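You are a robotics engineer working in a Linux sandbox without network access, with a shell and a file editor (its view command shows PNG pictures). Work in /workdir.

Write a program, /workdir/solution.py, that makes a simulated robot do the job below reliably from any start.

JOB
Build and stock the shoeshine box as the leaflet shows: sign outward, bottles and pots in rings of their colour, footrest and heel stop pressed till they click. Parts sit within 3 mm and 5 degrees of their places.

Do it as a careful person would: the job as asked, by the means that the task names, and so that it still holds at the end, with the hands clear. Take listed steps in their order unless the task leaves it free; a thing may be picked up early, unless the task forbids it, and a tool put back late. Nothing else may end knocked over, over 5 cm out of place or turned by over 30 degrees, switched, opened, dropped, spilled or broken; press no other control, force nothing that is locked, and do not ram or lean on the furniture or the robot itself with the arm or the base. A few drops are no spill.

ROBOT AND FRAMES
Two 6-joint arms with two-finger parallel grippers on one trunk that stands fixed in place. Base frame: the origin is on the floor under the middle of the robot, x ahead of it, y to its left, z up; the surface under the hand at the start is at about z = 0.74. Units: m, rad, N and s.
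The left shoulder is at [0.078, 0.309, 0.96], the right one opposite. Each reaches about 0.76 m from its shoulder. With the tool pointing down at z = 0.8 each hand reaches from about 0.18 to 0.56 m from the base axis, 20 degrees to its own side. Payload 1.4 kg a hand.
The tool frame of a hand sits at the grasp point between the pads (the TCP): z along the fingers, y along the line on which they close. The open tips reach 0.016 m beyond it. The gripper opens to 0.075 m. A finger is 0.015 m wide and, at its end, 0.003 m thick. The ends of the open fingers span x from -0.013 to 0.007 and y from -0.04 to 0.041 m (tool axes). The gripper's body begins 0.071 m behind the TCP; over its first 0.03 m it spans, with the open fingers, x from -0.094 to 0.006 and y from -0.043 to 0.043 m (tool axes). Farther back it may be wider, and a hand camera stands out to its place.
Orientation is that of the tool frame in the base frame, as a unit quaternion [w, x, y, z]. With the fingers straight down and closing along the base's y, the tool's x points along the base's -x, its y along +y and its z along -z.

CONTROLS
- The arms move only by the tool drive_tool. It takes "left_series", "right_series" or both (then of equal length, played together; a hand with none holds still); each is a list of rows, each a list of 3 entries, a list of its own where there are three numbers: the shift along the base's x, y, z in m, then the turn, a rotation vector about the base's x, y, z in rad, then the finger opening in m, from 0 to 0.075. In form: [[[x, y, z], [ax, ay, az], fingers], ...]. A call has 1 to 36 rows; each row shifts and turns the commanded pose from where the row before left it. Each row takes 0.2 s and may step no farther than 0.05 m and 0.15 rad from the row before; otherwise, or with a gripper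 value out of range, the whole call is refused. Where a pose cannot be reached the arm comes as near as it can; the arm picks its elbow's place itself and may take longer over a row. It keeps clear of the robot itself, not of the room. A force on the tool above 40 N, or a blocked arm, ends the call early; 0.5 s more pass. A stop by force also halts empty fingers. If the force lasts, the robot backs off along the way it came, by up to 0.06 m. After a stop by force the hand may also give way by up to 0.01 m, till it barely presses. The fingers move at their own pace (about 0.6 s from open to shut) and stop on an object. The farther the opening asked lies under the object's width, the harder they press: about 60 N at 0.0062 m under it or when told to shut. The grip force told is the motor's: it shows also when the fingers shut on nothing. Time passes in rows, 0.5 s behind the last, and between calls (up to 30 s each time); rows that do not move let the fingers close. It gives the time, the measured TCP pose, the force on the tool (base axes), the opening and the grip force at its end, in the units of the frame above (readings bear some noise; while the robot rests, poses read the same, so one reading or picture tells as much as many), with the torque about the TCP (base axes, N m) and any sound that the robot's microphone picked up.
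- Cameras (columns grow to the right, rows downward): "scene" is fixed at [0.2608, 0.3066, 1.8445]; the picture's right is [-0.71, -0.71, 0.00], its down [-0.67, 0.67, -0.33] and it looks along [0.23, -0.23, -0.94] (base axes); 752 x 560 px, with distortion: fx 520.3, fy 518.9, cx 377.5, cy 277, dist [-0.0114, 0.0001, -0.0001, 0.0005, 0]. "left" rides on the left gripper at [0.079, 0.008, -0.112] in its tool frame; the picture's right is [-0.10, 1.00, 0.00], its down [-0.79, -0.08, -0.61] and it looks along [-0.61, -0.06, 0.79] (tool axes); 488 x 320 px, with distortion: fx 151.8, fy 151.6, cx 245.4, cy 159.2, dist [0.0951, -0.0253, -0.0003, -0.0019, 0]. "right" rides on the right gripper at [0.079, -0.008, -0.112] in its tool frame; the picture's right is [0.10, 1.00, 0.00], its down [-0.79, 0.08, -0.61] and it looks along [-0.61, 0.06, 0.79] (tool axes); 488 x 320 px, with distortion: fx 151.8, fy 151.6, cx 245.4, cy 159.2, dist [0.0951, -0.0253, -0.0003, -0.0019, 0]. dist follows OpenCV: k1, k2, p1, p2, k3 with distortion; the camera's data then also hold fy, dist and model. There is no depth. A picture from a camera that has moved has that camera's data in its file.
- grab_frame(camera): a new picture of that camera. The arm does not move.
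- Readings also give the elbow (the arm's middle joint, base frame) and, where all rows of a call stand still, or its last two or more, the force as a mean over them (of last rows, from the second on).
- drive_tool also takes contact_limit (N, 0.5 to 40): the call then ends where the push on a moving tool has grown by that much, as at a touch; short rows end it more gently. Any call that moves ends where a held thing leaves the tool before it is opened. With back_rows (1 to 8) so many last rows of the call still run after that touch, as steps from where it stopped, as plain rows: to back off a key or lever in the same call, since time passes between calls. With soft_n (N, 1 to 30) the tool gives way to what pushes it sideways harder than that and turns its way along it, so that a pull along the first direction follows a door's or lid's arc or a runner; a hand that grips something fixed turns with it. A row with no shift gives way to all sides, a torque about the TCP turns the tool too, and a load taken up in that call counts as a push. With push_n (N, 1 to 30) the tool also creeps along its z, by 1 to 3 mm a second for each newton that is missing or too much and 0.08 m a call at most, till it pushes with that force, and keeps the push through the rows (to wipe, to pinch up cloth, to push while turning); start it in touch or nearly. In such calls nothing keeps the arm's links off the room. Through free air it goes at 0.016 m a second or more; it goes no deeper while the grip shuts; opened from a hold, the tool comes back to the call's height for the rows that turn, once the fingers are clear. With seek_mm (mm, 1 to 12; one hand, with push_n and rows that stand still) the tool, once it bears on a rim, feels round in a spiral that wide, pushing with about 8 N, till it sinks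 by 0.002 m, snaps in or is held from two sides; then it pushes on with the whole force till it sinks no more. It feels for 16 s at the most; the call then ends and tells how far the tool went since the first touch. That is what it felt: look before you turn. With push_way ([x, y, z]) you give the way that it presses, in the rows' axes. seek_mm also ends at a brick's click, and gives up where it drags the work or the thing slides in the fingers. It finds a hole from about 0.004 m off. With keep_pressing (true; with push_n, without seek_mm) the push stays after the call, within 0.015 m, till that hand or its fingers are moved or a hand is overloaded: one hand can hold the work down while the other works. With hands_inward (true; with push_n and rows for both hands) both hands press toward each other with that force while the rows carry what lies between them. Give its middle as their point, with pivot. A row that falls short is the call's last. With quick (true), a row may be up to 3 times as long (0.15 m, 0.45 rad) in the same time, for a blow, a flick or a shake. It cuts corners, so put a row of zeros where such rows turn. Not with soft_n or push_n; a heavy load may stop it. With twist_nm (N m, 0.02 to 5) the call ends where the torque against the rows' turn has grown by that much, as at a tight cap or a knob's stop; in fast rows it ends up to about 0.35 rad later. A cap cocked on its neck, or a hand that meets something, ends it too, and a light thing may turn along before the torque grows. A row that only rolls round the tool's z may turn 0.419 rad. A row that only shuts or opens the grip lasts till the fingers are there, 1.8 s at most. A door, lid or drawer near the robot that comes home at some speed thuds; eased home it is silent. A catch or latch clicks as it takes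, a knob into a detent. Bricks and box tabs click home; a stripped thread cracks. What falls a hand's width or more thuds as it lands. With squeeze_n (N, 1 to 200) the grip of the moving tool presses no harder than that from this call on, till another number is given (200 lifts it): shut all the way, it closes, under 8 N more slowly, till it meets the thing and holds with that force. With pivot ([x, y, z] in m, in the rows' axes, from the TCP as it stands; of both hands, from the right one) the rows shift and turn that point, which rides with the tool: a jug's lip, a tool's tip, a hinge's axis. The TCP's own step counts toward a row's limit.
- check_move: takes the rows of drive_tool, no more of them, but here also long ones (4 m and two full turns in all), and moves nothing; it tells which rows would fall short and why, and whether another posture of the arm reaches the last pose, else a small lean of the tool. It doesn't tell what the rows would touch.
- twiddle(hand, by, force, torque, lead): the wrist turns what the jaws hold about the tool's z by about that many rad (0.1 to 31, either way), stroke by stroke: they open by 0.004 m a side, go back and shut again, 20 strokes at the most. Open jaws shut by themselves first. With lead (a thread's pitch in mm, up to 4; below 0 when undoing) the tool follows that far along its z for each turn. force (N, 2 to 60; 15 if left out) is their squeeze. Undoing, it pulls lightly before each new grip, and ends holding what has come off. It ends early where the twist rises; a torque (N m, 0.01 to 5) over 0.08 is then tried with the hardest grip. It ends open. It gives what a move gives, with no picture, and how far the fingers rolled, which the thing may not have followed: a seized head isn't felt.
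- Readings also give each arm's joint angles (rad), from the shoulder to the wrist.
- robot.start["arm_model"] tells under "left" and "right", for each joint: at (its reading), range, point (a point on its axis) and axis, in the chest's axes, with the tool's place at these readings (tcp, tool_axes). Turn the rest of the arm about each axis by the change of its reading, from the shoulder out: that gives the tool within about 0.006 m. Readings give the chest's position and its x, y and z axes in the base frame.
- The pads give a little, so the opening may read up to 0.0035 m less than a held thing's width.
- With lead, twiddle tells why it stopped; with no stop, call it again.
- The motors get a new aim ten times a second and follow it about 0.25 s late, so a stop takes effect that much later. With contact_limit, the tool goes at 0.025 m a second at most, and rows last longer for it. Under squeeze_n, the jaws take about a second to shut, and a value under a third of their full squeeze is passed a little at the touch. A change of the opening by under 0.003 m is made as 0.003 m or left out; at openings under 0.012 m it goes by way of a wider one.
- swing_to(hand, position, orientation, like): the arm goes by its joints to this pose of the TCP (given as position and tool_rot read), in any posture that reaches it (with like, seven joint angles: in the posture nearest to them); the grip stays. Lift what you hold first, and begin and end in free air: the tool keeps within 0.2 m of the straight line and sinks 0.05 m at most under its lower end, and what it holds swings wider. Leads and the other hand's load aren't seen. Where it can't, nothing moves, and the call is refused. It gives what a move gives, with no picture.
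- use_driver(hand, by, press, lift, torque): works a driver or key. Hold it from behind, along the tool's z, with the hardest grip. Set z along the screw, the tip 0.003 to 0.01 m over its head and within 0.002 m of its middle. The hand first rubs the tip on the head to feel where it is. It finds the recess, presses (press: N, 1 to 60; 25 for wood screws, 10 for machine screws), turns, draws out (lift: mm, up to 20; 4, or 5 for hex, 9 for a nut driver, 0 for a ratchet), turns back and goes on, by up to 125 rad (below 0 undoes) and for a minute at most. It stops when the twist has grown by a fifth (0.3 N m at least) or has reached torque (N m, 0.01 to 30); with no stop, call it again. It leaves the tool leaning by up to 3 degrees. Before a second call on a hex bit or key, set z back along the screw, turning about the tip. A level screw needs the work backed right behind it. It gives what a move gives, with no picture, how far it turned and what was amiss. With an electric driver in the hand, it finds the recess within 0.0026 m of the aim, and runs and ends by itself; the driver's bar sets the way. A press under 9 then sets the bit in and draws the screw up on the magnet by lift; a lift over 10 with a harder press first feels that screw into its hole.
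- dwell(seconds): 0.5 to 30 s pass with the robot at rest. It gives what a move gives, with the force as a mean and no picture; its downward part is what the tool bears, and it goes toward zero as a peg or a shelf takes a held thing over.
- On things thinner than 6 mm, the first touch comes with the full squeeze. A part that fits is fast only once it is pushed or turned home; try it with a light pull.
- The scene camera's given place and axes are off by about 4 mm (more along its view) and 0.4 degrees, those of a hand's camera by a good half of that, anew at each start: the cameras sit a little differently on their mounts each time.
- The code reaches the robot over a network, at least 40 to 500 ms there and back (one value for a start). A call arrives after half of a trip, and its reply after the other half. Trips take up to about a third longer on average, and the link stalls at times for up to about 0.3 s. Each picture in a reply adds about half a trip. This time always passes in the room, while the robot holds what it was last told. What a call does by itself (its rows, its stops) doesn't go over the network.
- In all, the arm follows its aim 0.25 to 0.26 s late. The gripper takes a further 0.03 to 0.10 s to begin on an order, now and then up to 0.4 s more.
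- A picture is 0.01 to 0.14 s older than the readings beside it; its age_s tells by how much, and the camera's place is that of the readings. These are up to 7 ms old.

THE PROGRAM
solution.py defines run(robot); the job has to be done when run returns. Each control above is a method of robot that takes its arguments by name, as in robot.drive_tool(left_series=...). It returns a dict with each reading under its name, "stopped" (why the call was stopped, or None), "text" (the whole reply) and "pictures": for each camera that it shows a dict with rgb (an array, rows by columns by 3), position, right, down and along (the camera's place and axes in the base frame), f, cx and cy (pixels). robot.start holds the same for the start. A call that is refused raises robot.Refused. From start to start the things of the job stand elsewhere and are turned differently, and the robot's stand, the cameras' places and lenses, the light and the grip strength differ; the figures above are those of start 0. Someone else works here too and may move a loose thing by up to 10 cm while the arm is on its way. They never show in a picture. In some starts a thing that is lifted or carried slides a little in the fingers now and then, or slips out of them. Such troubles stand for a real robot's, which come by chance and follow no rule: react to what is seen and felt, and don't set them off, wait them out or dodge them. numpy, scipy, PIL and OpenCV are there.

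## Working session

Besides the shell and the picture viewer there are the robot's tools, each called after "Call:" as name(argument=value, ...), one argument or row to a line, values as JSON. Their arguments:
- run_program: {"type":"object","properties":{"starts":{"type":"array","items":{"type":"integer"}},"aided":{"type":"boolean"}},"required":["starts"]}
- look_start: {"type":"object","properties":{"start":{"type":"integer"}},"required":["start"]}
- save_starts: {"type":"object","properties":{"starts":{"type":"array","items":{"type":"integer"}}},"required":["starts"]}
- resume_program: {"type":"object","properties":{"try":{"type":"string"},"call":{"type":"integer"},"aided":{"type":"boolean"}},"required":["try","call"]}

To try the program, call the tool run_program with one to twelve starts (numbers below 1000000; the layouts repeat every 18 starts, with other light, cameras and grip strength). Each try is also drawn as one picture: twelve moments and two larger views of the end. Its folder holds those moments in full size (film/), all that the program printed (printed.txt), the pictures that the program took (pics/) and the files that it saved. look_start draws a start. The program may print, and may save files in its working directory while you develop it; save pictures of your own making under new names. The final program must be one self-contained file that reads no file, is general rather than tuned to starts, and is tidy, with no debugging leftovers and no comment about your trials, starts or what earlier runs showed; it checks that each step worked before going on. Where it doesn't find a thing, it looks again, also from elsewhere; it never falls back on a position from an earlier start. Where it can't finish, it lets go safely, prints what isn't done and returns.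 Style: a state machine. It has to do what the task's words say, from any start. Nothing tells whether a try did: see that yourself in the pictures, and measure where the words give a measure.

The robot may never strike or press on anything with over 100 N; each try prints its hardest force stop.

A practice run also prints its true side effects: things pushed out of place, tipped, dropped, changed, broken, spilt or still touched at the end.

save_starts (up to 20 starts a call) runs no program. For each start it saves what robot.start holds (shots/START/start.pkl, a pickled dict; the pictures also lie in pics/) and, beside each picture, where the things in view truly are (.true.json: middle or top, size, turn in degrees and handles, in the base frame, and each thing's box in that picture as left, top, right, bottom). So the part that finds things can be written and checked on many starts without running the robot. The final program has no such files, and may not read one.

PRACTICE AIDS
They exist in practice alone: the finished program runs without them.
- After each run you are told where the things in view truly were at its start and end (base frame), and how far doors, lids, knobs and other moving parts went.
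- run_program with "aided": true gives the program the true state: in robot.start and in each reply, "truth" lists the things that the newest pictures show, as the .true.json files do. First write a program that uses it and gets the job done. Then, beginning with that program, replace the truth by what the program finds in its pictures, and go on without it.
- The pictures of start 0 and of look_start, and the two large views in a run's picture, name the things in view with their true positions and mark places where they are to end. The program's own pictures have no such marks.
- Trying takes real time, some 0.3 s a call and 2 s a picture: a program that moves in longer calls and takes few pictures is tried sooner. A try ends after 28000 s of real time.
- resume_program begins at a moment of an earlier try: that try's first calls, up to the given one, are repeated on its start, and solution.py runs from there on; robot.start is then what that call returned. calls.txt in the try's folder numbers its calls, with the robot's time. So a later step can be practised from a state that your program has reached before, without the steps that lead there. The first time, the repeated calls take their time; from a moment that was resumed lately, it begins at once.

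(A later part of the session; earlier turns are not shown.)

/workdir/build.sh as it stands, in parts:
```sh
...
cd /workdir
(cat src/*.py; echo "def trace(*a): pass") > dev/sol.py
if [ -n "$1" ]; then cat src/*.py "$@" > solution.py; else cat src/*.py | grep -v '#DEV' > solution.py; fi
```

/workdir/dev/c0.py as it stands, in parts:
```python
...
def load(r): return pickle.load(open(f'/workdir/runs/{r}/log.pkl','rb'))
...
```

```bash
cd /workdir && cat src/80_pilot.py src/90_job.py; cat dev/rec.py dev/lim.py
```

```text
# ------------------------------------------------------------------------------ moving

TRAVEL_SPEED, RISING_SPEED, SINKING_SPEED = 0.2, 0.09, 0.06
HEADROOM = 16 * MM
ARMS_APART = 30 * MM
# Postures as (swing toward the other arm in degrees, reach, pitch in degrees).
PARKED = {"left": (-35, 0.22, 5), "right": (0, 0.22, 5)}
LOOKOUTS = {"right": [(55, 0.39, 8), (30, 0.25, 0), (15, 0.46, 15), (0, 0.39, 6)],
            "left": [(-10, 0.27, 0), (-10, 0.43, 10), (30, 0.46, 15), (38, 0.33, 0)]}


def high_posture(arm, swing, reach, pitch):
    swing = -arm.sign * swing * DEG
    place = arm.base + (reach * np.cos(swing), reach * np.sin(swing), 0.02)
    return np.clip(arm.solve(hand_pose(place, swing, pitch * DEG)), JOINT_LOW, JOINT_HIGH)


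def paced(arm, postures, speed):
    """The way through these postures, resampled to one posture for each row."""
    steps = np.maximum(norm(np.diff(arm.tool(postures)[:, :3, 3], axis=0)) / (ROW_TIME * speed),
                       norm(np.diff(postures, axis=0)) / 0.14)
    way = np.r_[0, np.cumsum(steps)]
    rows = np.linspace(0, way[-1], int(np.ceil(way[-1] - 1e-3)) + 1)[1:]
    return np.transpose([np.interp(rows, way, angles) for angles in postures.T])


class Pilot:
    """Takes the arms from posture to posture, clear of the things and of each other."""

    def __init__(self, world):
        self.world = world

    def other(self, arm):
        return self.world.arms[arm is self.world.arms[0]]

    @staticmethod
    def _cloud(arm, postures):
        points = arm.points(postures, arm.gap)
        if arm.held:
            load = apply(arm.tool(postures) @ arm.held.local, arm.held.shape.skin)
            points = np.concatenate([points, load], -2)
        return points

    def meets_other(self, arm, postures):
        """For each posture, whether it comes too close to the other arm."""
        other = self.other(arm)
        tree = KDTree(self._cloud(other, other.posture)[::3])
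        distances = tree.query(self._cloud(arm, postures)[:, ::5],
                               distance_upper_bound=ARMS_APART)[0]
        return np.isfinite(distances).any(axis=1)

    def _lifts(self, arm, line, relief, level):
        """How far each posture has to be raised to pass over the obstacles, or None."""
        lifts = np.zeros(len(line))
        for _ in range(5):
            raised = arm.raised(line, lifts)
            lacking = relief.depth(self._cloud(arm, raised), level).max(axis=1) + HEADROOM
            if lacking.max() < 3 * MM:
                return lifts if arm.self_clearance(raised[1:-1]).min() > 0.075 else None
            lifts = maximum_filter1d(np.clip(lifts + np.maximum(lacking, 0), 0, 0.3), 3)
            lifts = np.minimum(np.maximum.accumulate(lifts),
                               np.maximum.accumulate(lifts[::-1])[::-1])
        return None

    def route(self, arm, goal, relief):
        """The rows of a way straight up, across and straight down to a posture, or None."""
        ends = np.array([np.clip(arm.posture, JOINT_LOW, JOINT_HIGH), goal])
        detour = np.r_[high_posture(arm, 15, 0.33, 10)[:5], ends[:, 5].mean()]
        for level, via in itertools.product((5, 4, 3, 2), (ends.mean(axis=0), detour)):
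            line = paced(arm, np.array([ends[0], via, goal]), TRAVEL_SPEED / 2)
            line = np.vstack([ends[0], ends[0], line, goal])
            lifts = self._lifts(arm, line, relief, level)
            if lifts is not None:
                up, down = (arm.raised(np.tile(end, (12, 1)), np.linspace(0, lift, 12))
                            for end, lift in zip(ends, lifts[[0, -1]]))
                return np.vstack([paced(arm, up, RISING_SPEED),
                                  paced(arm, arm.raised(line, lifts), TRAVEL_SPEED),
                                  paced(arm, down[::-1], SINKING_SPEED)])
        return None

    def make_room(self, arm, postures):
        if self.meets_other(arm, postures).any():
            self.park(self.other(arm))

    def travel(self, arm, goal, insist=True):
        path = self.route(arm, goal, Relief(self.world, arm.held))
        if path is None:
            raise Mishap("there is no free way for the " + arm.side + " arm")
        if len(path):
            if insist:
                self.make_room(arm, path)
            arm.follow(path)

    def park(self, arm):
        goal = high_posture(arm, *PARKED[arm.side])
        if norm(goal - arm.posture) > 0.1:
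            self.travel(arm, goal, insist=False)

    def glide(self, arm, goal, speed=SINKING_SPEED, free=True):
        """Goes straight to a tool pose nearby."""
        path = np.clip(arm.line(goal, speed), JOINT_LOW, JOINT_HIGH)
        self.make_room(arm, path[-1:])
        arm.follow(path, free)

    def look_around(self, arm, shift=0):
        """Yields views of the table from high up, swung by shift degrees."""
        for swing, reach, pitch in LOOKOUTS[arm.side]:
            self.travel(arm, high_posture(arm, swing + shift, reach, pitch))
            yield self.world.look(arm)
        self.park(arm)
        yield self.world.look(arm)

    def _vantages(self, arm, target, worth, relief):
        """Free postures whose camera points at the target, the most promising first."""
        aims = grid(np.arange(-180, 180, 15), np.arange(-10, 61, 10), (-35, 0, 35), (4, 18),
                    (0.15, 0.19, 0.24, 0.3, 0.38))
        yaw, pitch, aside, ahead = aims[:, :4].T * DEG
        tools = np.tile(np.eye(4), (len(aims), 1, 1))
        tools[:, :3, :3] = rot(np.outer(yaw, EZ)) @ rot(np.outer(-pitch, EY)) @ FINGERS_DOWN[:3, :3]
        rays = unit(np.c_[-np.tan(ahead), np.tan(aside), np.ones(len(aims))]) * aims[:, 4:]
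        tools[:, :3, 3] = target - apply(tools, (arm.camera.local[:3, 3] + rays)[:, None])[:, 0]
        postures = arm.solve(tools)
        eyes = (tools @ arm.camera.local)[:, :3, 3]
        value = (worth(eyes) * (arm.leeway(postures) > 0.08) * (arm.self_clearance(postures) > 0.09)
                 / (1 + 0.06 * norm(postures - arm.posture) + 0.1 * abs(aside)))
        best = np.argsort(-value)[:min(900, np.count_nonzero(value > 0))]
        best = best[relief.depth(arm.points(postures[best], arm.gap)).max(axis=1) < -HEADROOM]
        best = best[~self.meets_other(arm, postures[best])][:80]
        return zip(value[best], eyes[best], postures[best])

    def watch(self, arms, thing, points, worth):
        """Brings one of the arms to where its camera sees these points of a thing best."""
        relief, points = Relief(self.world), apply(thing.pose, points)
        options = []
        for arm in arms:
            bodies = self.world.bodies() + self.other(arm).bodies()
            for value, eye, posture in self._vantages(arm, points.mean(axis=0), worth, relief):
                seen = in_sight(eye, points + 4 * MM * unit(eye - points), bodies, 0)
                options.append((value * seen.mean(), arm, posture))
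        for value, arm, posture in sorted(options, key=lambda option: -option[0])[:12]:
            path = self.route(arm, posture, relief)
            if value > 0 and path is not None and not self.meets_other(arm, path).any():
                trace("watch", arm.side, thing.name, posture, value) #DEV
                if len(path):
                    arm.follow(path)
                return self.world.look(arm)
        return None


# ----------------------------------------------------------------------- state machine

State = enum.Enum("State", "SURVEY ORIENT CHOOSE FIND PLAN APPROACH GRASP CARRY ALIGN ENTER "
                           "SEAT RELEASE CHECK PRESS RECOVER REVIEW FINISH END")
FRONT_LABEL = grid(np.linspace(-13, 13, 14), [-84], np.linspace(3, BASE_TOP - 3, 3)) * MM
MOST_SURVEYS, MOST_TAKES, MOST_LANDINGS, MOST_PRESSES = 3, 10, 16, 3
AIM_HEIGHT = 5 * MM
CLICK_FORCES = (14, 22, 30, 34)


class Job:
    """The state machine.  Each state is a method that returns the next state."""

    def __init__(self, robot):
        self.world = World(robot)
        self.pilot = Pilot(self.world)
        self.things = self.world.things
        self.frame = self.things["frame"]
        self.placed = {}
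        self.tries = collections.Counter()
        self.step = self.thing = self.hop = self.arm = self.symmetry = None
        self.problem = ""

    def run(self):
        state = State.SURVEY
        while state is not State.END:
            trace("==", state.name, self.thing and self.thing.name) #DEV
            try:
                state = getattr(self, state.name.lower())()
            except (Mishap, self.world.robot.Refused) as mishap:
                self.problem = str(mishap)
                trace("mishap", self.problem) #DEV
                state = State.RECOVER if self._may("recover", 40) else State.END
        undone = [step.name for step in STEPS if step not in self.placed]
        print(f"Not done: {', '.join(undone)} ({self.problem})." if undone
              else "The box is built and stocked.")

    def _may(self, what, most):
        self.tries[what] += 1
        return self.tries[what] <= most

    def _give_up(self, problem):
        self.problem = problem
        return State.FINISH

    def _seat_of(self, step):
        """Where a part belongs, going by the part that guides it."""
        guide = next((each.seat for each in STEPS if each.name == step.guide), np.eye(4))
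        return self.things[step.guide].pose @ inverse(guide) @ step.seat

    def _off_seat(self, step, thing):
        """The shift and the turn that would bring a part onto its seat."""
        seats = self._seat_of(step) @ thing.kind.symmetries
        twists = np.array([twist_between(thing.pose, seat) for seat in seats])
        twist = twists[np.argmin(norm(twists[:, 3:]))]
        return twist * (1, 1, 1, 1, 1, thing.kind.folds < ROUND)

    def _sits(self, step, thing):
        off = self._off_seat(step, thing)
        return not thing.lost and norm(off[:3]) < 2.5 * MM and norm(off[3:]) < 4 * DEG

    def _target(self):
        return self._seat_of(self.step) if self.hop.final else self.hop.spot.pose

    def _tool_over(self, height):
        """The tool pose that holds the part this high over its target."""
        return shifted(self._target(), height * EZ) @ self.symmetry @ inverse(self.thing.local)

    def _height(self):
        return (self.thing.pose @ inverse(self.symmetry))[2, 3] - self._target()[2, 3]

    def _all_in_sight(self):
        """Looks for lost things in the views at hand, and tells whether none stays lost."""
        return all([self.world.find_again(thing) for thing in self.world.known() if thing.lost])

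    def survey(self):
        """Looks over the table with both hands and finds everything on it."""
        self.world.forget()
        self.pilot.park(self.world.arms[0])
        for arm in reversed(self.world.arms):
            list(self.pilot.look_around(arm, 6 * self.tries["survey"]))
        self.world.look()
        missing = self.world.find_all()
        trace("survey", missing, self.world.agreement()) #DEV
        if self._may("survey", MOST_SURVEYS - 1) and (missing or self.world.agreement() < 0.9):
            return State.SURVEY
        return self._give_up("the frame was not found") if "frame" in missing else State.ORIENT

    def orient(self):
        """Finds the side of the frame that carries the FRONT label."""
        if self.frame.pose[:3, 1] @ (self.frame.pose[:3, 3] - self.world.arms[0].base) < 0:
            self.frame.local = self.frame.local @ turned(EZ, np.pi)
        label, outward = apply(self.frame.pose, FRONT_LABEL).mean(axis=0), -self.frame.pose[:3, 1]
        self.pilot.watch(self.world.arms, self.frame, FRONT_LABEL,
                         lambda eyes: (eyes - label) @ outward / norm(eyes - label) ** 2.5)
        share, pixels = self.world.evidence(self.frame, FRONT_LABEL, -EY, "label")
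        trace("label", share, pixels) #DEV
        if share < 0.1:
            self.frame.local = self.frame.local @ turned(EZ, np.pi)
        cheat(self) #DEV
        return State.CHOOSE

    def choose(self):
        """Takes up the first step of the leaflet that is not done."""
        self.step = next((step for step in STEPS if step not in self.placed), None)
        if self.step is None:
            return State.REVIEW
        self.thing = self.things[self.step.name]
        if not self._may(self.step, MOST_TAKES):
            return self._give_up(self.problem or f"the {self.thing.name} would not go in")
        return State.PLAN if self.thing.known and self._all_in_sight() else State.FIND

    def find(self):
        """Looks for what is missing, from one place after the other."""
        wanted = [thing for thing in self.things.values() if thing.lost]
        wanted += [self.thing] * (not self.thing.known and self.thing not in wanted)
        arms = sorted(self.world.arms, key=lambda arm: arm is not self.arm)
        views = itertools.chain(map(self.world.look, [None, *arms]),
                                *[self.pilot.look_around(arm, 4 * self.tries[self.step] - 4)
                                  for arm in arms])
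        for _ in views:
            wanted = [thing for thing in wanted if not self.world.find_again(thing)]
            if not wanted:
                return State.PLAN
        self.problem = f"the {wanted[0].name} was not found"
        for thing in wanted:
            thing.known, thing.misses = False, 0
        return State.PLAN if self.thing.known and self.frame.known else State.CHOOSE

    def plan(self):
        """Picks the arm, the grasp, and if need be a place to set the part down on the way."""
        goal = Spot(self._seat_of(self.step), self.step.depth * MM)
        self.hop = plan_hop(self.world, self.thing, Spot(self.thing.pose, 6 * MM), goal, 0)
        if self.hop is None:
            return self._give_up(f"the {self.thing.name} is out of reach")
        trace("hop", self.hop.arm.side, self.hop.final, self.hop.cost, self.hop.tool[:3, 3] / MM, np.arctan2(-self.hop.tool[2, 0], -self.hop.tool[2, 2]) / DEG) #DEV
        self.arm = self.hop.arm
        return State.APPROACH

    def approach(self):
        """Brings the open hand over the part, looks again, and lowers it round the part."""
        arm, thing, planned = self.arm, self.thing, self.thing.pose
        arm.set_fingers(min(FULL_OPENING, self.hop.width + PICK_PLAY))
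        grip = thing.pose @ self.hop.tool
        rise = apply(thing.pose, thing.shape.corners)[:, 2].max() - grip[2, 3] + 40 * MM
        self.pilot.travel(arm, arm.raised(arm.solve(grip)[None], [rise])[0])
        if not self.world.confirm(arm, thing) or not self._all_in_sight():
            return State.FIND
        if norm(twist_between(planned, thing.pose) * (1, 1, 1, 0.05, 0.05, 0.05)) > 10 * MM:
            return State.CHOOSE
        grip = arm.solve(thing.pose @ self.hop.tool)
        way = arm.raised(np.tile(grip, (8, 1)), np.linspace(rise - 5 * MM, 10 * MM, 8))
        self.pilot.make_room(arm, way)
        arm.follow(np.vstack([way[0], paced(arm, way, SINKING_SPEED),
                              paced(arm, np.array([way[-1], grip]), SINKING_SPEED / 2)]))
        return State.GRASP

    def grasp(self):
        """Closes the fingers on the part and makes sure that they hold it."""
        arm, thing = self.arm, self.thing
        for _ in range(3):
            self.world.look(arm)
            goal = thing.pose @ self.hop.tool
            off = twist_between(arm.pose, goal)
            trace("grasp off", off[:3] / MM, off[3:] / DEG) #DEV
            if thing.lost or norm(off[:3]) > 12 * MM:
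                raise Mishap(f"the {thing.name} has moved")
            if norm(off[:3]) < 2 * MM or not arm.adjust(goal, goal[:3, 3], tolerances(1.2, 1.5)):
                break
        arm.set_fingers(0)
        trace("gap", arm.gap / MM, self.hop.width / MM) #DEV
        if abs(arm.gap - self.hop.width) > min(5 * MM, 0.7 * self.hop.width):
            arm.set_fingers(min(FULL_OPENING, self.hop.width + PICK_PLAY))
            raise Mishap(f"the fingers missed the {thing.name}")
        self.world.take(arm, thing, self.hop.tool)
        return State.CARRY

    def carry(self):
        """Carries the part to just over its target."""
        arm, thing = self.arm, self.thing
        spot = Spot(self._target(), self.hop.spot.depth)
        grasp = np.array([(inverse(thing.local), self.hop.width, 0)], GRASP)
        cost, symmetry = stances(arm, thing.kind, grasp, spot, Relief(self.world, thing),
                                 PLACE_PLAY)
        trace("carry cost", cost) #DEV
        self.symmetry = (thing.kind.symmetries[symmetry[0]] if np.isfinite(cost[0])
                         else self.hop.symmetry)
        self.pilot.travel(arm, np.clip(arm.solve(self._tool_over(spot.depth + HOVER)),
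                                       JOINT_LOW, JOINT_HIGH))
        self.tries["landing"] = 0
        return State.ALIGN if self.hop.final else State.SEAT

    def _side_view(self):
        """Has the other hand look at the held part from the side."""
        helper, thing = self.pilot.other(self.arm), self.thing
        foot = thing.shape.corners[apply(thing.pose, thing.shape.corners)[:, 2] < thing.middle[2]]
        target = apply(thing.pose, foot).mean(axis=0)
        ray = unit(target - self.arm.camera.pose[:3, 3])
        return self.pilot.watch([helper], thing, foot, lambda eyes: norm(
            np.cross(unit(target - eyes), ray)) / (norm(target - eyes) + thing.shape.radius))

    def _look_at_work(self):
        self.world.look(self.arm)
        if self.tries["side view", self.step]:
            self.world.look(self.pilot.other(self.arm))

    def align(self):
        """Lines the part up with its seat, just over the rim."""
        arm, thing, depth = self.arm, self.thing, self.hop.spot.depth
        landing = self.tries["landing"]
        self._look_at_work()
        if (landing >= 1 or thing.shape.radius > 0.1) and self._may(("side view", self.step), 1):
            self._side_view()
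        length = np.ptp(thing.shape.corners[:, :2], axis=0).max()
        yaw = 20 if thing.kind.folds == ROUND else 0.9 * MM / length / DEG
        weights = tolerances((0.4, 0.4, 2.0), (0.8, 0.8, yaw))
        angle = 2.4 * landing
        probe = 0.55 * np.sqrt(max(0, landing - 1)) * MM * np.array(
            [np.cos(angle), np.sin(angle), 0, 0, 0, 1.5 * np.sin(1.7 * angle) / max(length, 0.1)])
        for _ in range(5):
            aim = arm.lifted(nudged(self._tool_over(depth - MM), probe), AIM_HEIGHT)
            foot = (thing.pose @ inverse(self.symmetry))
            off = twist_between(foot, aim @ inverse(arm.pose) @ foot)
            trace("align off", off[:3] / MM, off[3:] / DEG, report(self)) #DEV
            if norm(off[:2]) > 25 * MM or self.frame.lost:
                raise Mishap("the box has moved")
            if norm(weights @ off) < 1.5 or not arm.adjust(aim, foot[:3, 3], weights):
                break
            self._look_at_work()
        return State.ENTER

    def enter(self):
        """Lets the part down a little by the shoulder alone, and feels whether it goes in."""
        arm, depth = self.arm, self.hop.spot.depth
        arm.nod(depth - self._height() - 11 * MM)
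        self._look_at_work()
        trace("entered", (depth - self._height()) / MM, report(self)) #DEV
        if depth - self._height() > min(3 * MM, 0.6 * depth):
            return State.SEAT
        if not self._may("landing", MOST_LANDINGS):
            return self._give_up(f"the {self.thing.name} would not go in")
        arm.nod(AIM_HEIGHT)
        return State.ALIGN

    def seat(self):
        """Slides the part all the way down, and presses it home where it has to click."""
        arm = self.arm
        if not self.hop.final:
            self.world.look(arm)
        self.pilot.glide(arm, self._tool_over(-2 * MM), 0.04, free=False)
        trace("seat height", self._height() / MM) #DEV
        if self.hop.final and self.step.clicks:
            for force in CLICK_FORCES:
                clicked = arm.press(force, self._target()[:3, 3])
                trace("press", force, clicked, self._height() / MM) #DEV
                if clicked:
                    break
        elif self._height() > 2 * MM:
            arm.press(5, self._target()[:3, 3])
        self.world.look(arm)
        trace("seated", self._height() / MM, report(self)) #DEV
        return State.RELEASE

    def release(self):
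        """Lets go and draws the hand straight up."""
        arm, thing = self.arm, self.thing
        arm.set_fingers(min(FULL_OPENING, self.hop.width + PLACE_PLAY), rows=2)
        self.world.leave(arm, self.frame if self.hop.final else self.world.ground,
                         min(max(self._height(), 0), 6 * MM))
        rise = apply(thing.pose, thing.shape.corners)[:, 2].max() - arm.pose[2, 3] + 35 * MM
        way = arm.raised(np.tile(arm.posture, (8, 1)), np.linspace(0, rise, 8))
        arm.follow(paced(arm, way, SINKING_SPEED))
        self.world.look(arm)
        return State.CHECK if self.hop.final else State.CHOOSE

    def check(self):
        """Sees whether the part sits where it belongs."""
        off = self._off_seat(self.step, self.thing) #DEV
        trace("check", off[:3] / MM, off[3:] / DEG, report(self)) #DEV
        self.placed[self.step] = self.thing
        return State.CHOOSE

    def recover(self):
        """Takes stock after something unforeseen."""
        arm = self.arm
        if arm and arm.held and not arm.holds(self.hop.width):
            self.world.lose(arm)
        if arm and arm.held:
            return State.CARRY
        return State.CHOOSE if self.frame.known else State.SURVEY

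    def review(self):
        return State.FINISH

    def finish(self):
        """Takes both hands clear."""
        for arm in self.world.arms:
            if arm.held:
                arm.set_fingers(min(FULL_OPENING, arm.gap + PLACE_PLAY))
                self.world.leave(arm, self.world.ground, 0)
            self.pilot.park(arm)
        return State.END


def run(robot):
    Job(robot).run()


# ---- dev wrapper
import pickle as _pickle, time as _time, traceback as _tb
_real_run = run
_T = {}
def _fmt(a):
    if isinstance(a, (float, np.floating)): return '%.2f' % a
    if isinstance(a, (np.ndarray, list)) and len(a) and not isinstance(a[0], str): return '[' + ' '.join('%.*f' % (1 if abs(np.asarray(a, float)).max() > 1.5 else 2, x) for x in np.ravel(a)) + ']'
    return str(a)
def trace(*a):
    r = _T['r']; _T['f'].write('%d %.0fs ' % (r.n, r.t) + ' '.join(_fmt(x) for x in a) + '\n'); _T['f'].flush()
_TN = {'box frame': 'frame', 'well deck': 'deck', 'buffing brush': 'brush', 'round dauber': 'dauber'}
def _true(th):
    c = [t for t in _T['r'].truth if th.name.startswith(_TN.get(t['name'], t['name'].replace(' dye', '').replace(' cream', '')))]
    t = min(c, key=lambda t: norm(t['centre'] - th.middle), default=None)
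    return t if t and norm(t['centre'] - th.middle) < 0.03 else None
def report(job):
    g = job.things[job.step.guide]; a, b = _true(job.thing), _true(g)
    sd = np.sqrt(np.diag(job.world.belief.doubt(job.thing.against(g))))[:3] / MM
    f = job.world.views[-1].fits.get(job.thing)
    o = 'sd' + _fmt(sd) + (' fit %.2f' % f.support if f else ' nofit')
    if a and b: o += ' err' + _fmt((job.thing.middle - g.middle - a['centre'] + b['centre']) / MM + 1e-9) + ' tilt %s' % a['tilt']
    return o
def cheat(job):
    t = _true(job.frame)
    if t and job.frame.pose[:2, 0] @ [np.cos(t['yaw'] * DEG), np.sin(t['yaw'] * DEG)] < 0:
        trace('CHEAT flip'); job.frame.local = job.frame.local @ turned(EZ, np.pi)
def seen(world, view, arm):
    _T['r'].put(('belief', {}, dict(n=_T['r'].n, cam=view.pose, side=arm and arm.side, things={t.name: t.pose for t in world.known()}, table=world.table,
        arms=[(a.posture, a.gap, a.camera.local, a.errors.copy(), a.band.copy()) for a in world.arms],
        fits={t.name: (f.pose, f.support, f.fill, f.shown, f.moved) for t, f in view.fits.items() if f})))
    bad = ['%s %s%.2f/%.2f/%.2f' % (t.name, 'moved ' * int(f.moved), f.support, f.fill, f.shown) for t, f in view.fits.items() if f and (f.moved or not f.good and (f.shown > .5 or t.parent in world.arms))]
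    if bad: trace('   view', arm and arm.side, ', '.join(bad))
class _Rec:
    def __init__(s, robot):
        s._r = robot; s.Refused = robot.Refused; s.start = robot.start; s.truth = robot.start.get('truth', []); s.t = 0
        s.f = open('log.pkl', 'wb'); s.n = 0; s.put(('start', {}, robot.start))
    def put(s, e):
        if e[0] == 'grab_frame': e = (e[0], e[1], {**e[2], 'n': s.n, 'pictures': {k: {**p, 'rgb': None} for k, p in e[2]['pictures'].items()}})
        _pickle.dump(e, s.f); s.f.flush()
    def __getattr__(s, name):
        def call(**kw):
            r = getattr(s._r, name)(**kw); s.n += 1; s.put((name, kw, r)); s.t = r.get('time_s', s.t)
            if name == 'grab_frame': s.truth = r.get('truth', [])
            else:
                x = [l for l in r['text'].split('\n') if l.strip() and not l.startswith(('left_', 'right_', 'chest', 'time_s'))]
                if x: trace('   text', ' / '.join(x)[:200])
            if s.t > _T.get('limit', 2500): raise SystemError('dev time limit')
            return r
        return call
def run(robot):
    r = _T['r'] = _Rec(robot); _T['f'] = open('trace.txt', 'w'); t = _time.time(); c = _time.process_time()
    try: _real_run(r)
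    except Exception: print(_tb.format_exc()[-900:])
    print('calls', r.n, 'real %.0f cpu %.0f' % (_time.time() - t, _time.process_time() - c))
_T['limit']=330
```

```bash
cd /workdir; cat dev/u.py; ls runs | tail -20; python3 - <<'E'
import pickle
f=open('runs/014_start19/log.pkl','rb')
for i in range(4):
    e=pickle.load(f)
    if e[0]=='drive_tool': print(e[2]['text']); break
E
```

```text
import pickle, numpy as np, cv2, json, sys, time
np.set_printoptions(precision=2,suppress=True,linewidth=170)
def rlog(r):
    out=[]
    with open(f'/workdir/runs/{r}/log.pkl','rb') as f:
        while True:
            try: out.append(pickle.load(f))
            except Exception: return out
def wr(n,im): cv2.imwrite(f'/workdir/v/{n}.png',np.ascontiguousarray(np.clip(im,0,255).astype(np.uint8)[...,::-1]))
def tile(ims,cols):
    h=max(i.shape[0] for i in ims);w=max(i.shape[1] for i in ims);rows=(len(ims)+cols-1)//cols
    M=np.zeros((rows*h,cols*w,3),np.uint8)
    for k,i in enumerate(ims): M[k//cols*h:k//cols*h+i.shape[0],k%cols*w:k%cols*w+i.shape[1]]=i
    return M
class Stub:
    def __init__(s,start): s.start=start
def moves(L,S):
    """yields (side, chain, q0, cmds, q1, kw, reply) of each drive call"""
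    r=Stub(L[0][2]); b=S.Belief(); A={h:S.Arm(r,h,b) for h in('left','right')}
    for n,kw,rep in L[1:]:
        if n!='drive_tool': continue
        for h,a in A.items():
            q0=a.angles; a.reply=rep; a.angles=a.solve(a._read_tool())
            if h+'_series' in kw:
                C=[a.command]
                for row in kw[h+'_series']: C.append(S.nudged(C[-1],np.r_[row[0],row[1]]))
                a.command=a._read_tool() if rep['stopped'] else C[-1]
                yield h,a,q0,a.solve(np.array(C)),a.angles,kw,rep
TN={'box frame':'frame','well deck':'deck','buffing brush':'brush','round dauber':'dauber','end panel':'end panel','pillar':'pillar'}
def tname(t): return TN.get(t['name'],t['name'].replace(' dye','').replace(' cream',''))
def tpose(S,t): return S.pose(np.array(t['centre'])*(1,1,0)+(0,0,t['foot_top_z'][0]))@S.turned(S.EZ,np.radians(t['yaw']))
class Replay:
    def __init__(s,L): s.start=L[0][2]; s.next=None
    def grab_frame(s,camera): return s.next
def replay(S,L,W,r):
    """yields (view, reply) for each logged picture"""
    for n,kw,rep in L[1:]:
        if n=='drive_tool':
            for a in W.arms:
                if a.side+'_series' in kw: a.note(rep)
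        elif n=='grab_frame':
            r.next=rep; yield W.look({a.side:a for a in W.arms}.get(kw['camera'])),rep
def draw(S,view,things,k=2,box=None,hide=None,robot=False):
    im=cv2.resize(view.rgb.astype(np.uint8),None,fx=k,fy=k,interpolation=cv2.INTER_CUBIC)
    for t in things:
        sh,P=(t.shape,t.pose) if hasattr(t,'shape') else t
        o=S.Outline(sh,view.eye(P)); o.keep(view.shows(o.point,sh,P,view.hiders(sh,P,hide.bodies(t)+view.robot_bodies) if hide else []))
        for u in view.project(S.apply(P,o.point)):
            x,y=np.rint((u+.5)*k-.5).astype(int)
            if 0<=y<im.shape[0] and 0<=x<im.shape[1]: im[y,x]=(0,255,0)
    if robot:
        m=cv2.resize(view.cover(view.robot_bodies).astype(np.uint8),None,fx=k,fy=k,interpolation=0); im[(m-cv2.erode(m,np.ones((3,3))))>0]=(255,0,255)
    if box is not None:
        x0,y0,x1,y1=(np.array(box)*k).astype(int); im=im[max(y0,0):y1,max(x0,0):x1]
    return im[::-1,::-1] if view.size[1]==320 else im
SURV=['006_start0']+[f'014_start{i}' for i in (19,21,22,26,27,29,31,34)]
def truth_world(S,L,cov=None):
    r=Replay(L); W=S.World(r); T={}
    for n,kw,rep in L:
        for t in rep.get('truth',[]): T[(tname(t),)+(tuple(t['centre']) if tname(t) in('dauber','end panel','pillar') else ())]=t
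    for k,t in T.items():
        th=[x for x in W.things.values() if x.name.startswith(k[0]) and not x.known][0]
        th.reset(W.ground,tpose(S,t),S.spread((.3,.3,.1),(.02,.02,.3)) if cov is None else cov); th.known=True; th.true=tpose(S,t)
    return r,W
def ortho(S,view,P,x0,x1,y0,y1,res,tick=10):
    xs=np.arange(x0,x1,res);ys=np.arange(y1,y0,-res); X=np.stack([*np.meshgrid(xs,ys),np.zeros((len(ys),len(xs)))],-1)*1e-3
    im=np.clip(S.sample(view.rgb,view.project(S.apply(P,X)),cv2.INTER_CUBIC),0,255).astype(np.uint8).copy()
    for x in np.arange(np.ceil(x0/tick)*tick,x1,tick):
        for y in np.arange(np.ceil(y0/tick)*tick,y1,tick):
            big=x%(5*tick)==0 and y%(5*tick)==0
            cv2.circle(im,(int(round((x-x0)/res)),int(round((y1-y)/res))),2 if x==y==0 else int(big),(255,0,0) if big else (0,255,0),-1)
    return im
def tw(S,run):
    L=rlog(run); r,W=truth_world(S,L)
    for v,rep in replay(S,L,W,r): pass
    return W
007_start18
008_start18
009_start18
010_start18
011_start18
012_start18
013_start18
014_start19
014_start20
014_start21
014_start22
014_start23
014_start25
014_start26
014_start27
014_start29
014_start31
014_start33
014_start34
015_start2
time_s: 3.7
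left_position: [0.2008, 0.4409, 0.9813]
left_tool_rot: [0.044, -0.381, 0.923, 0.017]
left_wrist_force: [-0.1, -0.5, -0.4]
left_moment: [0.03, -0.04, -0.02]
left_finger_gap: 0.075
left_grip_force: 0.1
left_joint angles: [-0.787, -0.197, 0.0, 1.984, 1.26, 1.569, -0.005]
left_elbow: [0.038, 0.2781, 1.2188]
right_position: [0.2919, -0.1655, 0.9956]
right_tool_rot: [0.006, -0.006, 1.0, 0.007]
right_wrist_force: [-0.1, -0.2, -0.4]
right_moment: [0.01, -0.01, 0.02]
right_finger_gap: 0.075
right_grip_force: 0.1
right_joint angles: [0.45, 0.117, 0.0, 1.637, 1.37, 1.562, 0.438]
right_elbow: [0.106, -0.2782, 1.222]
left joints allow a turn about the tool's z of: [2.269, -2.269]
chest position: [0.0001, -0.0002, 0.9599]
chest axes: [[1.0, 0.0, 0.0], [0.0, 1.0, 0.0], [0.0, 0.0, 1.0]]
```

View /workdir/start0/pics/000_scene.png

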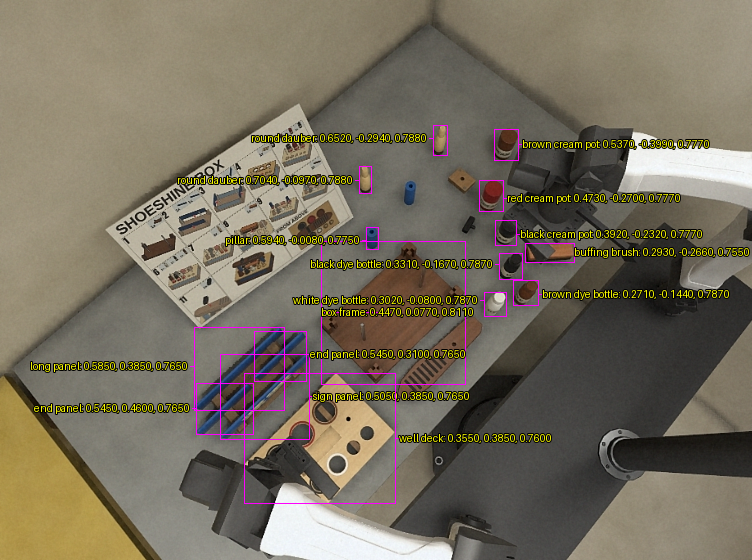

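```bash
cd /workdir && sed -i "s/l.startswith(('left_', 'right_', 'chest', 'time_s'))/l.startswith(('left_', 'right_', 'chest', 'time_s', 'left joints', 'right joints'))/" dev/rec.py && sed -i 's/echo "def trace(\*a): pass"/echo "trace = seen = cheat = report = lambda *a: None"/' build.sh && cat build.sh && ./build.sh dev/rec.py dev/lim.py
```

```text
#!/bin/bash
# usage: build.sh [dev tail files]   (no argument: the final program, lines marked #DEV stripped)
cd /workdir
(cat src/*.py; echo "trace = seen = cheat = report = lambda *a: None") > dev/sol.py
if [ -n "$1" ]; then cat src/*.py "$@" > solution.py; else cat src/*.py | grep -v '#DEV' > solution.py; fi
```

Call:
run_program(
  starts=[0],
  aided=true,
)

```text
start 0: the program ran to its end; ended at 331 s after 174 calls; force stops 0; side effects: none; picture: runs/016_start0/film.png
truly, at the start (base frame, m): box frame middle [0.447, 0.077, 0.811], turned -91.0 degrees; sign panel middle [0.505, 0.385, 0.765], turned -90.0 degrees; long panel middle [0.585, 0.385, 0.765], turned -90.0 degrees; end panel middle [0.545, 0.46, 0.765], turned -90.0 degrees; end panel middle [0.545, 0.31, 0.765], turned -90.0 degrees; brown dye bottle middle [0.271, -0.144, 0.787], turned 157.0 degrees; black dye bottle middle [0.331, -0.167, 0.787], turned -107.0 degrees; white dye bottle middle [0.302, -0.08, 0.787], turned -134.0 degrees; round dauber middle [0.652, -0.294, 0.788], turned -134.0 degrees; round dauber middle [0.704, -0.097, 0.788], turned -81.0 degrees; black cream pot middle [0.392, -0.232, 0.777], turned -29.0 degrees; red cream pot middle [0.473, -0.27, 0.777], turned 34.0 degrees; brown cream pot middle [0.537, -0.399, 0.777], turned 5.0 degrees; well deck middle [0.355, 0.385, 0.76], turned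 -90.0 degrees; buffing brush middle [0.293, -0.266, 0.755], turned -131.0 degrees; pillar middle [0.594, -0.008, 0.775], turned -72.0 degrees
truly, at the end (base frame, m): box frame middle [0.447, 0.076, 0.811], turned -91.0 degrees; sign panel middle [0.377, 0.076, 0.773], turned -91.0 degrees; long panel middle [0.518, 0.075, 0.773], turned 89.0 degrees; end panel middle [0.449, 0.194, 0.773], turned -1.0 degrees; end panel middle [0.446, 0.569, 0.761], turned 179.0 degrees; brown dye bottle middle [0.271, -0.144, 0.787], turned 157.0 degrees; black dye bottle middle [0.331, -0.167, 0.787], turned -107.0 degrees; white dye bottle middle [0.302, -0.08, 0.787], turned -134.0 degrees; round dauber middle [0.652, -0.294, 0.788], turned -134.0 degrees; round dauber middle [0.704, -0.097, 0.788], turned -81.0 degrees; red cream pot middle [0.473, -0.27, 0.777], turned 34.0 degrees; brown cream pot middle [0.537, -0.399, 0.777], turned 5.0 degrees; well deck middle [0.355, 0.385, 0.76], turned -90.0 degrees; buffing brush middle [0.293, -0.266, 0.755], turned -131.0 degrees; pillar middle [0.594, -0.008, 0.775], turned -72.0 degrees; pillar middle [0.61, -0.148, 0.775], turned -150.0 degrees

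    ~~~~~~~~~~^^^^^^
  File "solution.py", line 1154, in follow
    self._drive(postures - self._offsets(postures), free)
    ~~~~~~~~~~~^^^^^^^^^^^^^^^^^^^^^^^^^^^^^^^^^^^^^^^^^^
  File "solution.py", line 1148, in _drive
    self._send(np.vstack([self._neutral(start) + 0.7 * leads[0], self._neutral(path) + leads,
    ~~~~~~~~~~^^^^^^^^^^^^^^^^^^^^^^^^^^^^^^^^^^^^^^^^^^^^^^^^^^^^^^^^^^^^^^^^^^^^^^^^^^^^^^^
                          *[rest + leads[-1]] * 3, rest]))
                          ^^^^^^^^^^^^^^^^^^^^^^^^^^^^^^^^
  File "solution.py", line 1118, in _send
    self.note(self.robot.drive_tool(**series, **options))
              ~~~~~~~~~~~~~~~~~~~~~^^^^^^^^^^^^^^^^^^^^^
  File "solution.py", line 2321, in call
    if s.t > _T.get('limit', 2500): raise SystemError('dev time limit')
                                    ^^^^^^^^^^^^^^^^^^^^^^^^^^^^^^^^^^^
SystemError: dev time limit

calls 174 real 357 cpu 35
```

```bash
cd /workdir && cut -c1-190 runs/016_start0/trace.txt | grep -v found
```

```text
0 0s == SURVEY None
22 41s survey [] 0.98
22 41s == ORIENT None
22 41s watch right frame [1.1 0.7 0.2 -1.5 -0.9 -0.8] 13.68
24 63s label 0.30 48.60
24 63s == CHOOSE None
24 63s == PLAN sign panel
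24 63s hop left True 0.91 [-41.5 0.0 35.0] -10.00
24 63s == APPROACH sign panel
28 75s == GRASP sign panel
29 75s grasp off [2.1 1.7 1.4] [-0.10 -0.10 0.06]
31 78s grasp off [-0.01 0.16 0.43] [-0.68 0.37 0.06]
32 80s gap 5.00 6.00
33 80s == CARRY sign panel
33 80s carry cost [0.15]
35 91s == ALIGN sign panel
36 91s align off [3.8 -8.0 -4.1] [-4.7 -2.3 0.7] sd[0.54 0.64 0.76] fit 0.80 err[-0.2 -1.4 2.4] tilt 5
39 96s    view right pillar 2 0.18/0.04/0.71
39 96s align off [6.7 -8.7 4.7] [-3.3 -1.3 0.0] sd[0.44 0.53 0.67] fit 0.65 err[-0.6 -1.1 1.6] tilt 3
42 100s    view right pillar 2 0.20/0.05/0.65
42 100s align off [4.9 -8.6 2.9] [-2.4 -1.3 -0.5] sd[0.40 0.47 0.62] fit 0.62 err[0.25 -0.92 1.42] tilt 1
44 105s    view left sign panel moved 0.86/0.78/0.41
45 105s    view right sign panel moved 0.68/0.58/0.77, pillar 2 0.23/0.05/0.63
45 105s align off [1.5 1.7 2.8] [2.0 1.6 -0.1] sd[1.5 2.4 2.0] fit 0.68 err[0.67 0.29 -1.48] tilt 3
48 110s    view right pillar 2 0.20/0.06/0.66
48 110s align off [-3.1 2.4 -1.0] [-0.08 -1.15 -0.35] sd[0.51 0.68 0.97] fit 0.77 err[0.2 -0.3 -1.6] tilt 1
51 114s    view right pillar 2 0.23/0.06/0.66
51 114s == ENTER sign panel
54 118s    view right pillar 2 0.23/0.06/0.66
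54 118s entered -0.05 sd[0.37 0.46 0.73] fit 0.62 err[0.1 -0.2 -2.0] tilt 2
55 122s == ALIGN sign panel
57 122s    view right pillar 2 0.23/0.06/0.65
57 122s align off [-3.6 2.8 -1.8] [0.16 0.60 0.47] sd[0.35 0.42 0.67] fit 0.75 err[0.1 0.4 -1.9] tilt 3
60 126s    view right pillar 2 0.23/0.07/0.66
60 126s align off [-0.9 0.9 -1.8] [-0.30 0.09 0.43] sd[0.34 0.41 0.63] fit 0.72 err[-0.4 0.1 -1.8] tilt 2
63 129s    view right pillar 2 0.23/0.07/0.66
63 129s align off [-0.19 0.47 0.29] [-0.62 -0.11 0.01] sd[0.34 0.40 0.60] fit 0.66 err[-0.1 -0.6 -1.9] tilt 2
63 129s == ENTER sign panel
66 134s    view right pillar 2 0.23/0.08/0.67
66 134s entered 10.11 sd[0.34 0.40 0.59] fit 0.57 err[-0.60 -0.19 -1.15] tilt 1
66 134s == SEAT sign panel
67 138s seat height 0.84
68 138s seated 0.65 sd[0.35 0.43 0.62] fit 0.88 err[0.1 0.2 -2.4] tilt 2
68 138s == RELEASE sign panel
71 143s == CHECK sign panel
71 143s check [-0.16 0.66 0.23] [0.58 -0.04 0.13] sd[0.5 0.9 1.6] fit 0.87 err[0.20 -0.09 -1.27] tilt 0
71 143s == CHOOSE sign panel
71 143s == PLAN long panel
71 143s hop left True 2.73 [43.0 -0.0 34.8] 20.00
71 143s == APPROACH long panel
74 153s    view left end panel 1 moved 0.46/0.48/0.82
75 157s == GRASP long panel
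76 157s grasp off [-1.6 0.2 -1.4] [0.42 0.48 0.07]
78 160s grasp off [-1.2 0.1 -2.6] [0.47 0.32 0.08]
80 163s grasp off [-0.32 0.17 0.14] [0.51 0.22 0.09]
81 165s gap 5.10 6.00
82 165s    view left rack moved 0.59/0.62/0.45
82 165s == CARRY long panel
82 165s carry cost [0.47]
84 177s == ALIGN long panel
85 177s watch right long panel [0.7 0.4 0.4 -1.8 0.1 0.1] 1.85
87 182s    view right long panel moved 0.94/0.84/0.78
87 182s align off [1.1 -1.9 -7.5] [-1.9 3.5 -0.6] sd[1.14 1.09 0.87] fit 0.94 err[-1.9 -1.6 0.6] tilt 2
89 188s    view left sign panel moved 0.74/0.44/0.81, long panel moved 0.90/0.74/0.58
90 188s    view right long panel moved 0.95/0.85/0.78
90 188s align off [1.6 4.2 -1.1] [0.57 -1.07 0.24] sd[1.10 1.02 0.88] fit 0.95 err[-0.74 0.24 -0.75] tilt 3
92 192s    view left long panel moved 0.88/0.75/0.58
93 192s    view right long panel moved 0.88/0.85/0.77
93 192s align off [-0.16 1.24 -0.17] [-0.81 -0.25 -0.08] sd[1.15 1.13 0.92] fit 0.88 err[-1.30 -1.29 0.32] tilt 3
95 195s    view left long panel moved 0.85/0.74/0.58
96 195s    view right long panel moved 0.94/0.86/0.77
96 195s align off [-1.3 -2.1 0.6] [-1.23 -0.67 -0.05] sd[1.13 1.06 0.91] fit 0.94 err[-0.02 0.93 -0.44] tilt 3
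98 199s    view left long panel moved 0.88/0.75/0.58
99 199s    view right long panel moved 0.92/0.85/0.75
99 199s align off [0.13 1.19 -0.65] [-0.24 -0.63 0.17] sd[1.12 1.03 0.89] fit 0.92 err[-0.45 -0.01 -0.21] tilt 3
101 203s    view left long panel moved 0.87/0.75/0.58
102 203s    view right long panel moved 0.94/0.86/0.74
102 203s == ENTER long panel
104 207s    view left long panel moved 0.90/0.75/0.56
105 207s    view right long panel moved 0.95/0.85/0.72
105 207s entered 1.54 sd[1.15 1.09 0.95] fit 0.95 err[-0.86 0.20 -0.54] tilt 4
106 211s == ALIGN long panel
107 211s    view left long panel moved 0.85/0.75/0.58
108 211s    view right long panel moved 0.95/0.85/0.73
108 211s align off [0.3 -0.1 2.4] [-0.63 -1.18 0.08] sd[1.12 1.05 0.90] fit 0.95 err[-0.41 0.19 -0.26] tilt 3
110 214s    view left long panel moved 0.89/0.75/0.58
111 214s    view right long panel moved 0.92/0.85/0.75
111 214s align off [2.0 0.9 3.1] [-0.69 -0.52 0.12] sd[1.16 1.14 0.95] fit 0.92 err[-1.38 -0.88 0.04] tilt 3
113 218s    view left long panel moved 0.81/0.75/0.58
114 218s    view right long panel moved 0.94/0.83/0.79
114 218s align off [2.7 -0.6 0.4] [-0.54 -0.17 0.14] sd[1.12 1.06 0.91] fit 0.94 err[-2.1 -1.3 -0.3] tilt 3
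116 222s    view left sign panel moved 0.57/0.40/0.81, long panel moved 0.90/0.74/0.58, brush moved 0.87/0.58/0.23
117 222s    view right long panel moved 0.92/0.85/0.78
117 222s align off [-2.7 -0.4 0.4] [-0.27 0.04 -0.52] sd[1.14 1.05 0.91] fit 0.92 err[-0.89 0.57 -0.22] tilt 2
119 226s    view left long panel moved 0.85/0.75/0.58
120 226s    view right long panel moved 0.93/0.85/0.75
120 226s align off [0.11 0.44 -0.15] [0.25 -0.16 0.03] sd[1.12 1.04 0.90] fit 0.93 err[-0.61 0.96 -0.73] tilt 2
120 226s == ENTER long panel
122 230s    view left long panel moved 0.91/0.79/0.52
123 230s    view right long panel moved 0.87/0.85/0.69
123 230s entered 7.05 sd[1.23 1.16 1.04] fit 0.87 err[-1.49 0.18 -0.06] tilt 3
123 230s == SEAT long panel
124 234s seat height 15.66
126 236s    view left long panel moved 0.90/0.77/0.47
126 236s seated 13.54 sd[0.7 2.4 2.8] fit 0.90 err[-0.3 -0.8 -1.5] tilt 3
126 236s == RELEASE long panel
129 242s == CHECK long panel
129 242s check [1.3 1.6 -6.8] [0.2 -4.1 0.1] sd[0.6 2.4 3.1] fit 0.97 err[0.2 -0.8 5.7] tilt 0
129 242s == CHOOSE long panel
129 242s == PLAN end panel 1
129 242s hop left True 3.67 [18.0 0.0 35.0] -0.00
129 242s == APPROACH end panel 1
133 252s == GRASP end panel 1
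134 252s grasp off [0.77 -0.40 -0.73] [0.39 0.13 -0.54]
135 254s gap 5.00 6.00
136 254s == CARRY end panel 1
136 254s carry cost [2.0]
137 262s == ALIGN end panel 1
138 262s    view left long panel moved 0.91/0.66/0.79
138 262s align off [2.0 -1.4 -8.2] [1.33 -0.33 0.09] sd[0.46 0.44 0.71] fit 0.85 err[-1.8 0.5 -1.0] tilt 0
140 265s align off [-0.71 0.71 -0.50] [0.09 -0.05 0.29] sd[0.39 0.37 0.70] fit 0.89 err[-1.2 0.9 -1.8] tilt 2
142 268s align off [0.3 0.1 2.2] [-0.13 -0.54 0.12] sd[0.35 0.33 0.69] fit 0.88 err[-2.1 0.4 -1.4] tilt 2
144 271s align off [0.1 0.4 2.0] [-0.09 -0.54 0.16] sd[0.32 0.31 0.69] fit 0.85 err[-1.9 0.1 -1.3] tilt 2
146 273s    view left sign panel moved 0.82/0.69/0.78
146 273s align off [-0.2 -0.7 2.0] [-0.43 -0.48 0.24] sd[0.31 0.31 0.69] fit 0.88 err[-1.5 0.1 -1.3] tilt 3
148 276s == ENTER end panel 1
150 280s entered 10.55 sd[0.31 0.30 0.70] fit 0.85 err[-3.1 0.5 -1.6] tilt 3
150 280s == SEAT end panel 1
151 283s seat height 2.70
153 285s    view left end panel 1 moved 0.95/0.83/0.69
153 285s seated 2.32 sd[1.6 0.5 2.8] fit 0.95 err[-2.7 1.5 -2.8] tilt 2
153 285s == RELEASE end panel 1
156 290s == CHECK end panel 1
156 290s check [0.79 -0.64 -0.44] [0.87 0.13 0.10] sd[1.2 0.4 2.0] fit 0.94 err[-2.6 0.9 -0.6] tilt 0
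156 290s == CHOOSE end panel 1
156 290s == PLAN end panel 2
156 290s hop left False 13.35 [0.0 0.0 35.0] -0.00
156 290s == APPROACH end panel 2
159 300s    view left rack moved 0.64/0.81/0.56
160 304s == GRASP end panel 2
161 304s grasp off [0.5 2.9 0.0] [0.10 -0.10 0.23]
163 306s grasp off [0.3 2.0 -0.1] [0.08 -0.11 0.10]
164 309s gap 5.00 6.00
165 309s == CARRY end panel 2
165 309s carry cost [0.11]
166 315s == SEAT end panel 2
167 315s    view left rack moved 0.60/0.91/0.81
168 318s seat height 1.90
169 318s seated 1.79 sd[0.65 0.61 0.81] fit 0.82 err[-8.9 2.2 1.4] tilt 0
169 318s == RELEASE end panel 2
172 323s == CHOOSE end panel 2
172 323s == PLAN end panel 2
172 323s hop left True 3.89 [22.3 -0.0 33.9] 50.00
172 323s == APPROACH end panel 2
```

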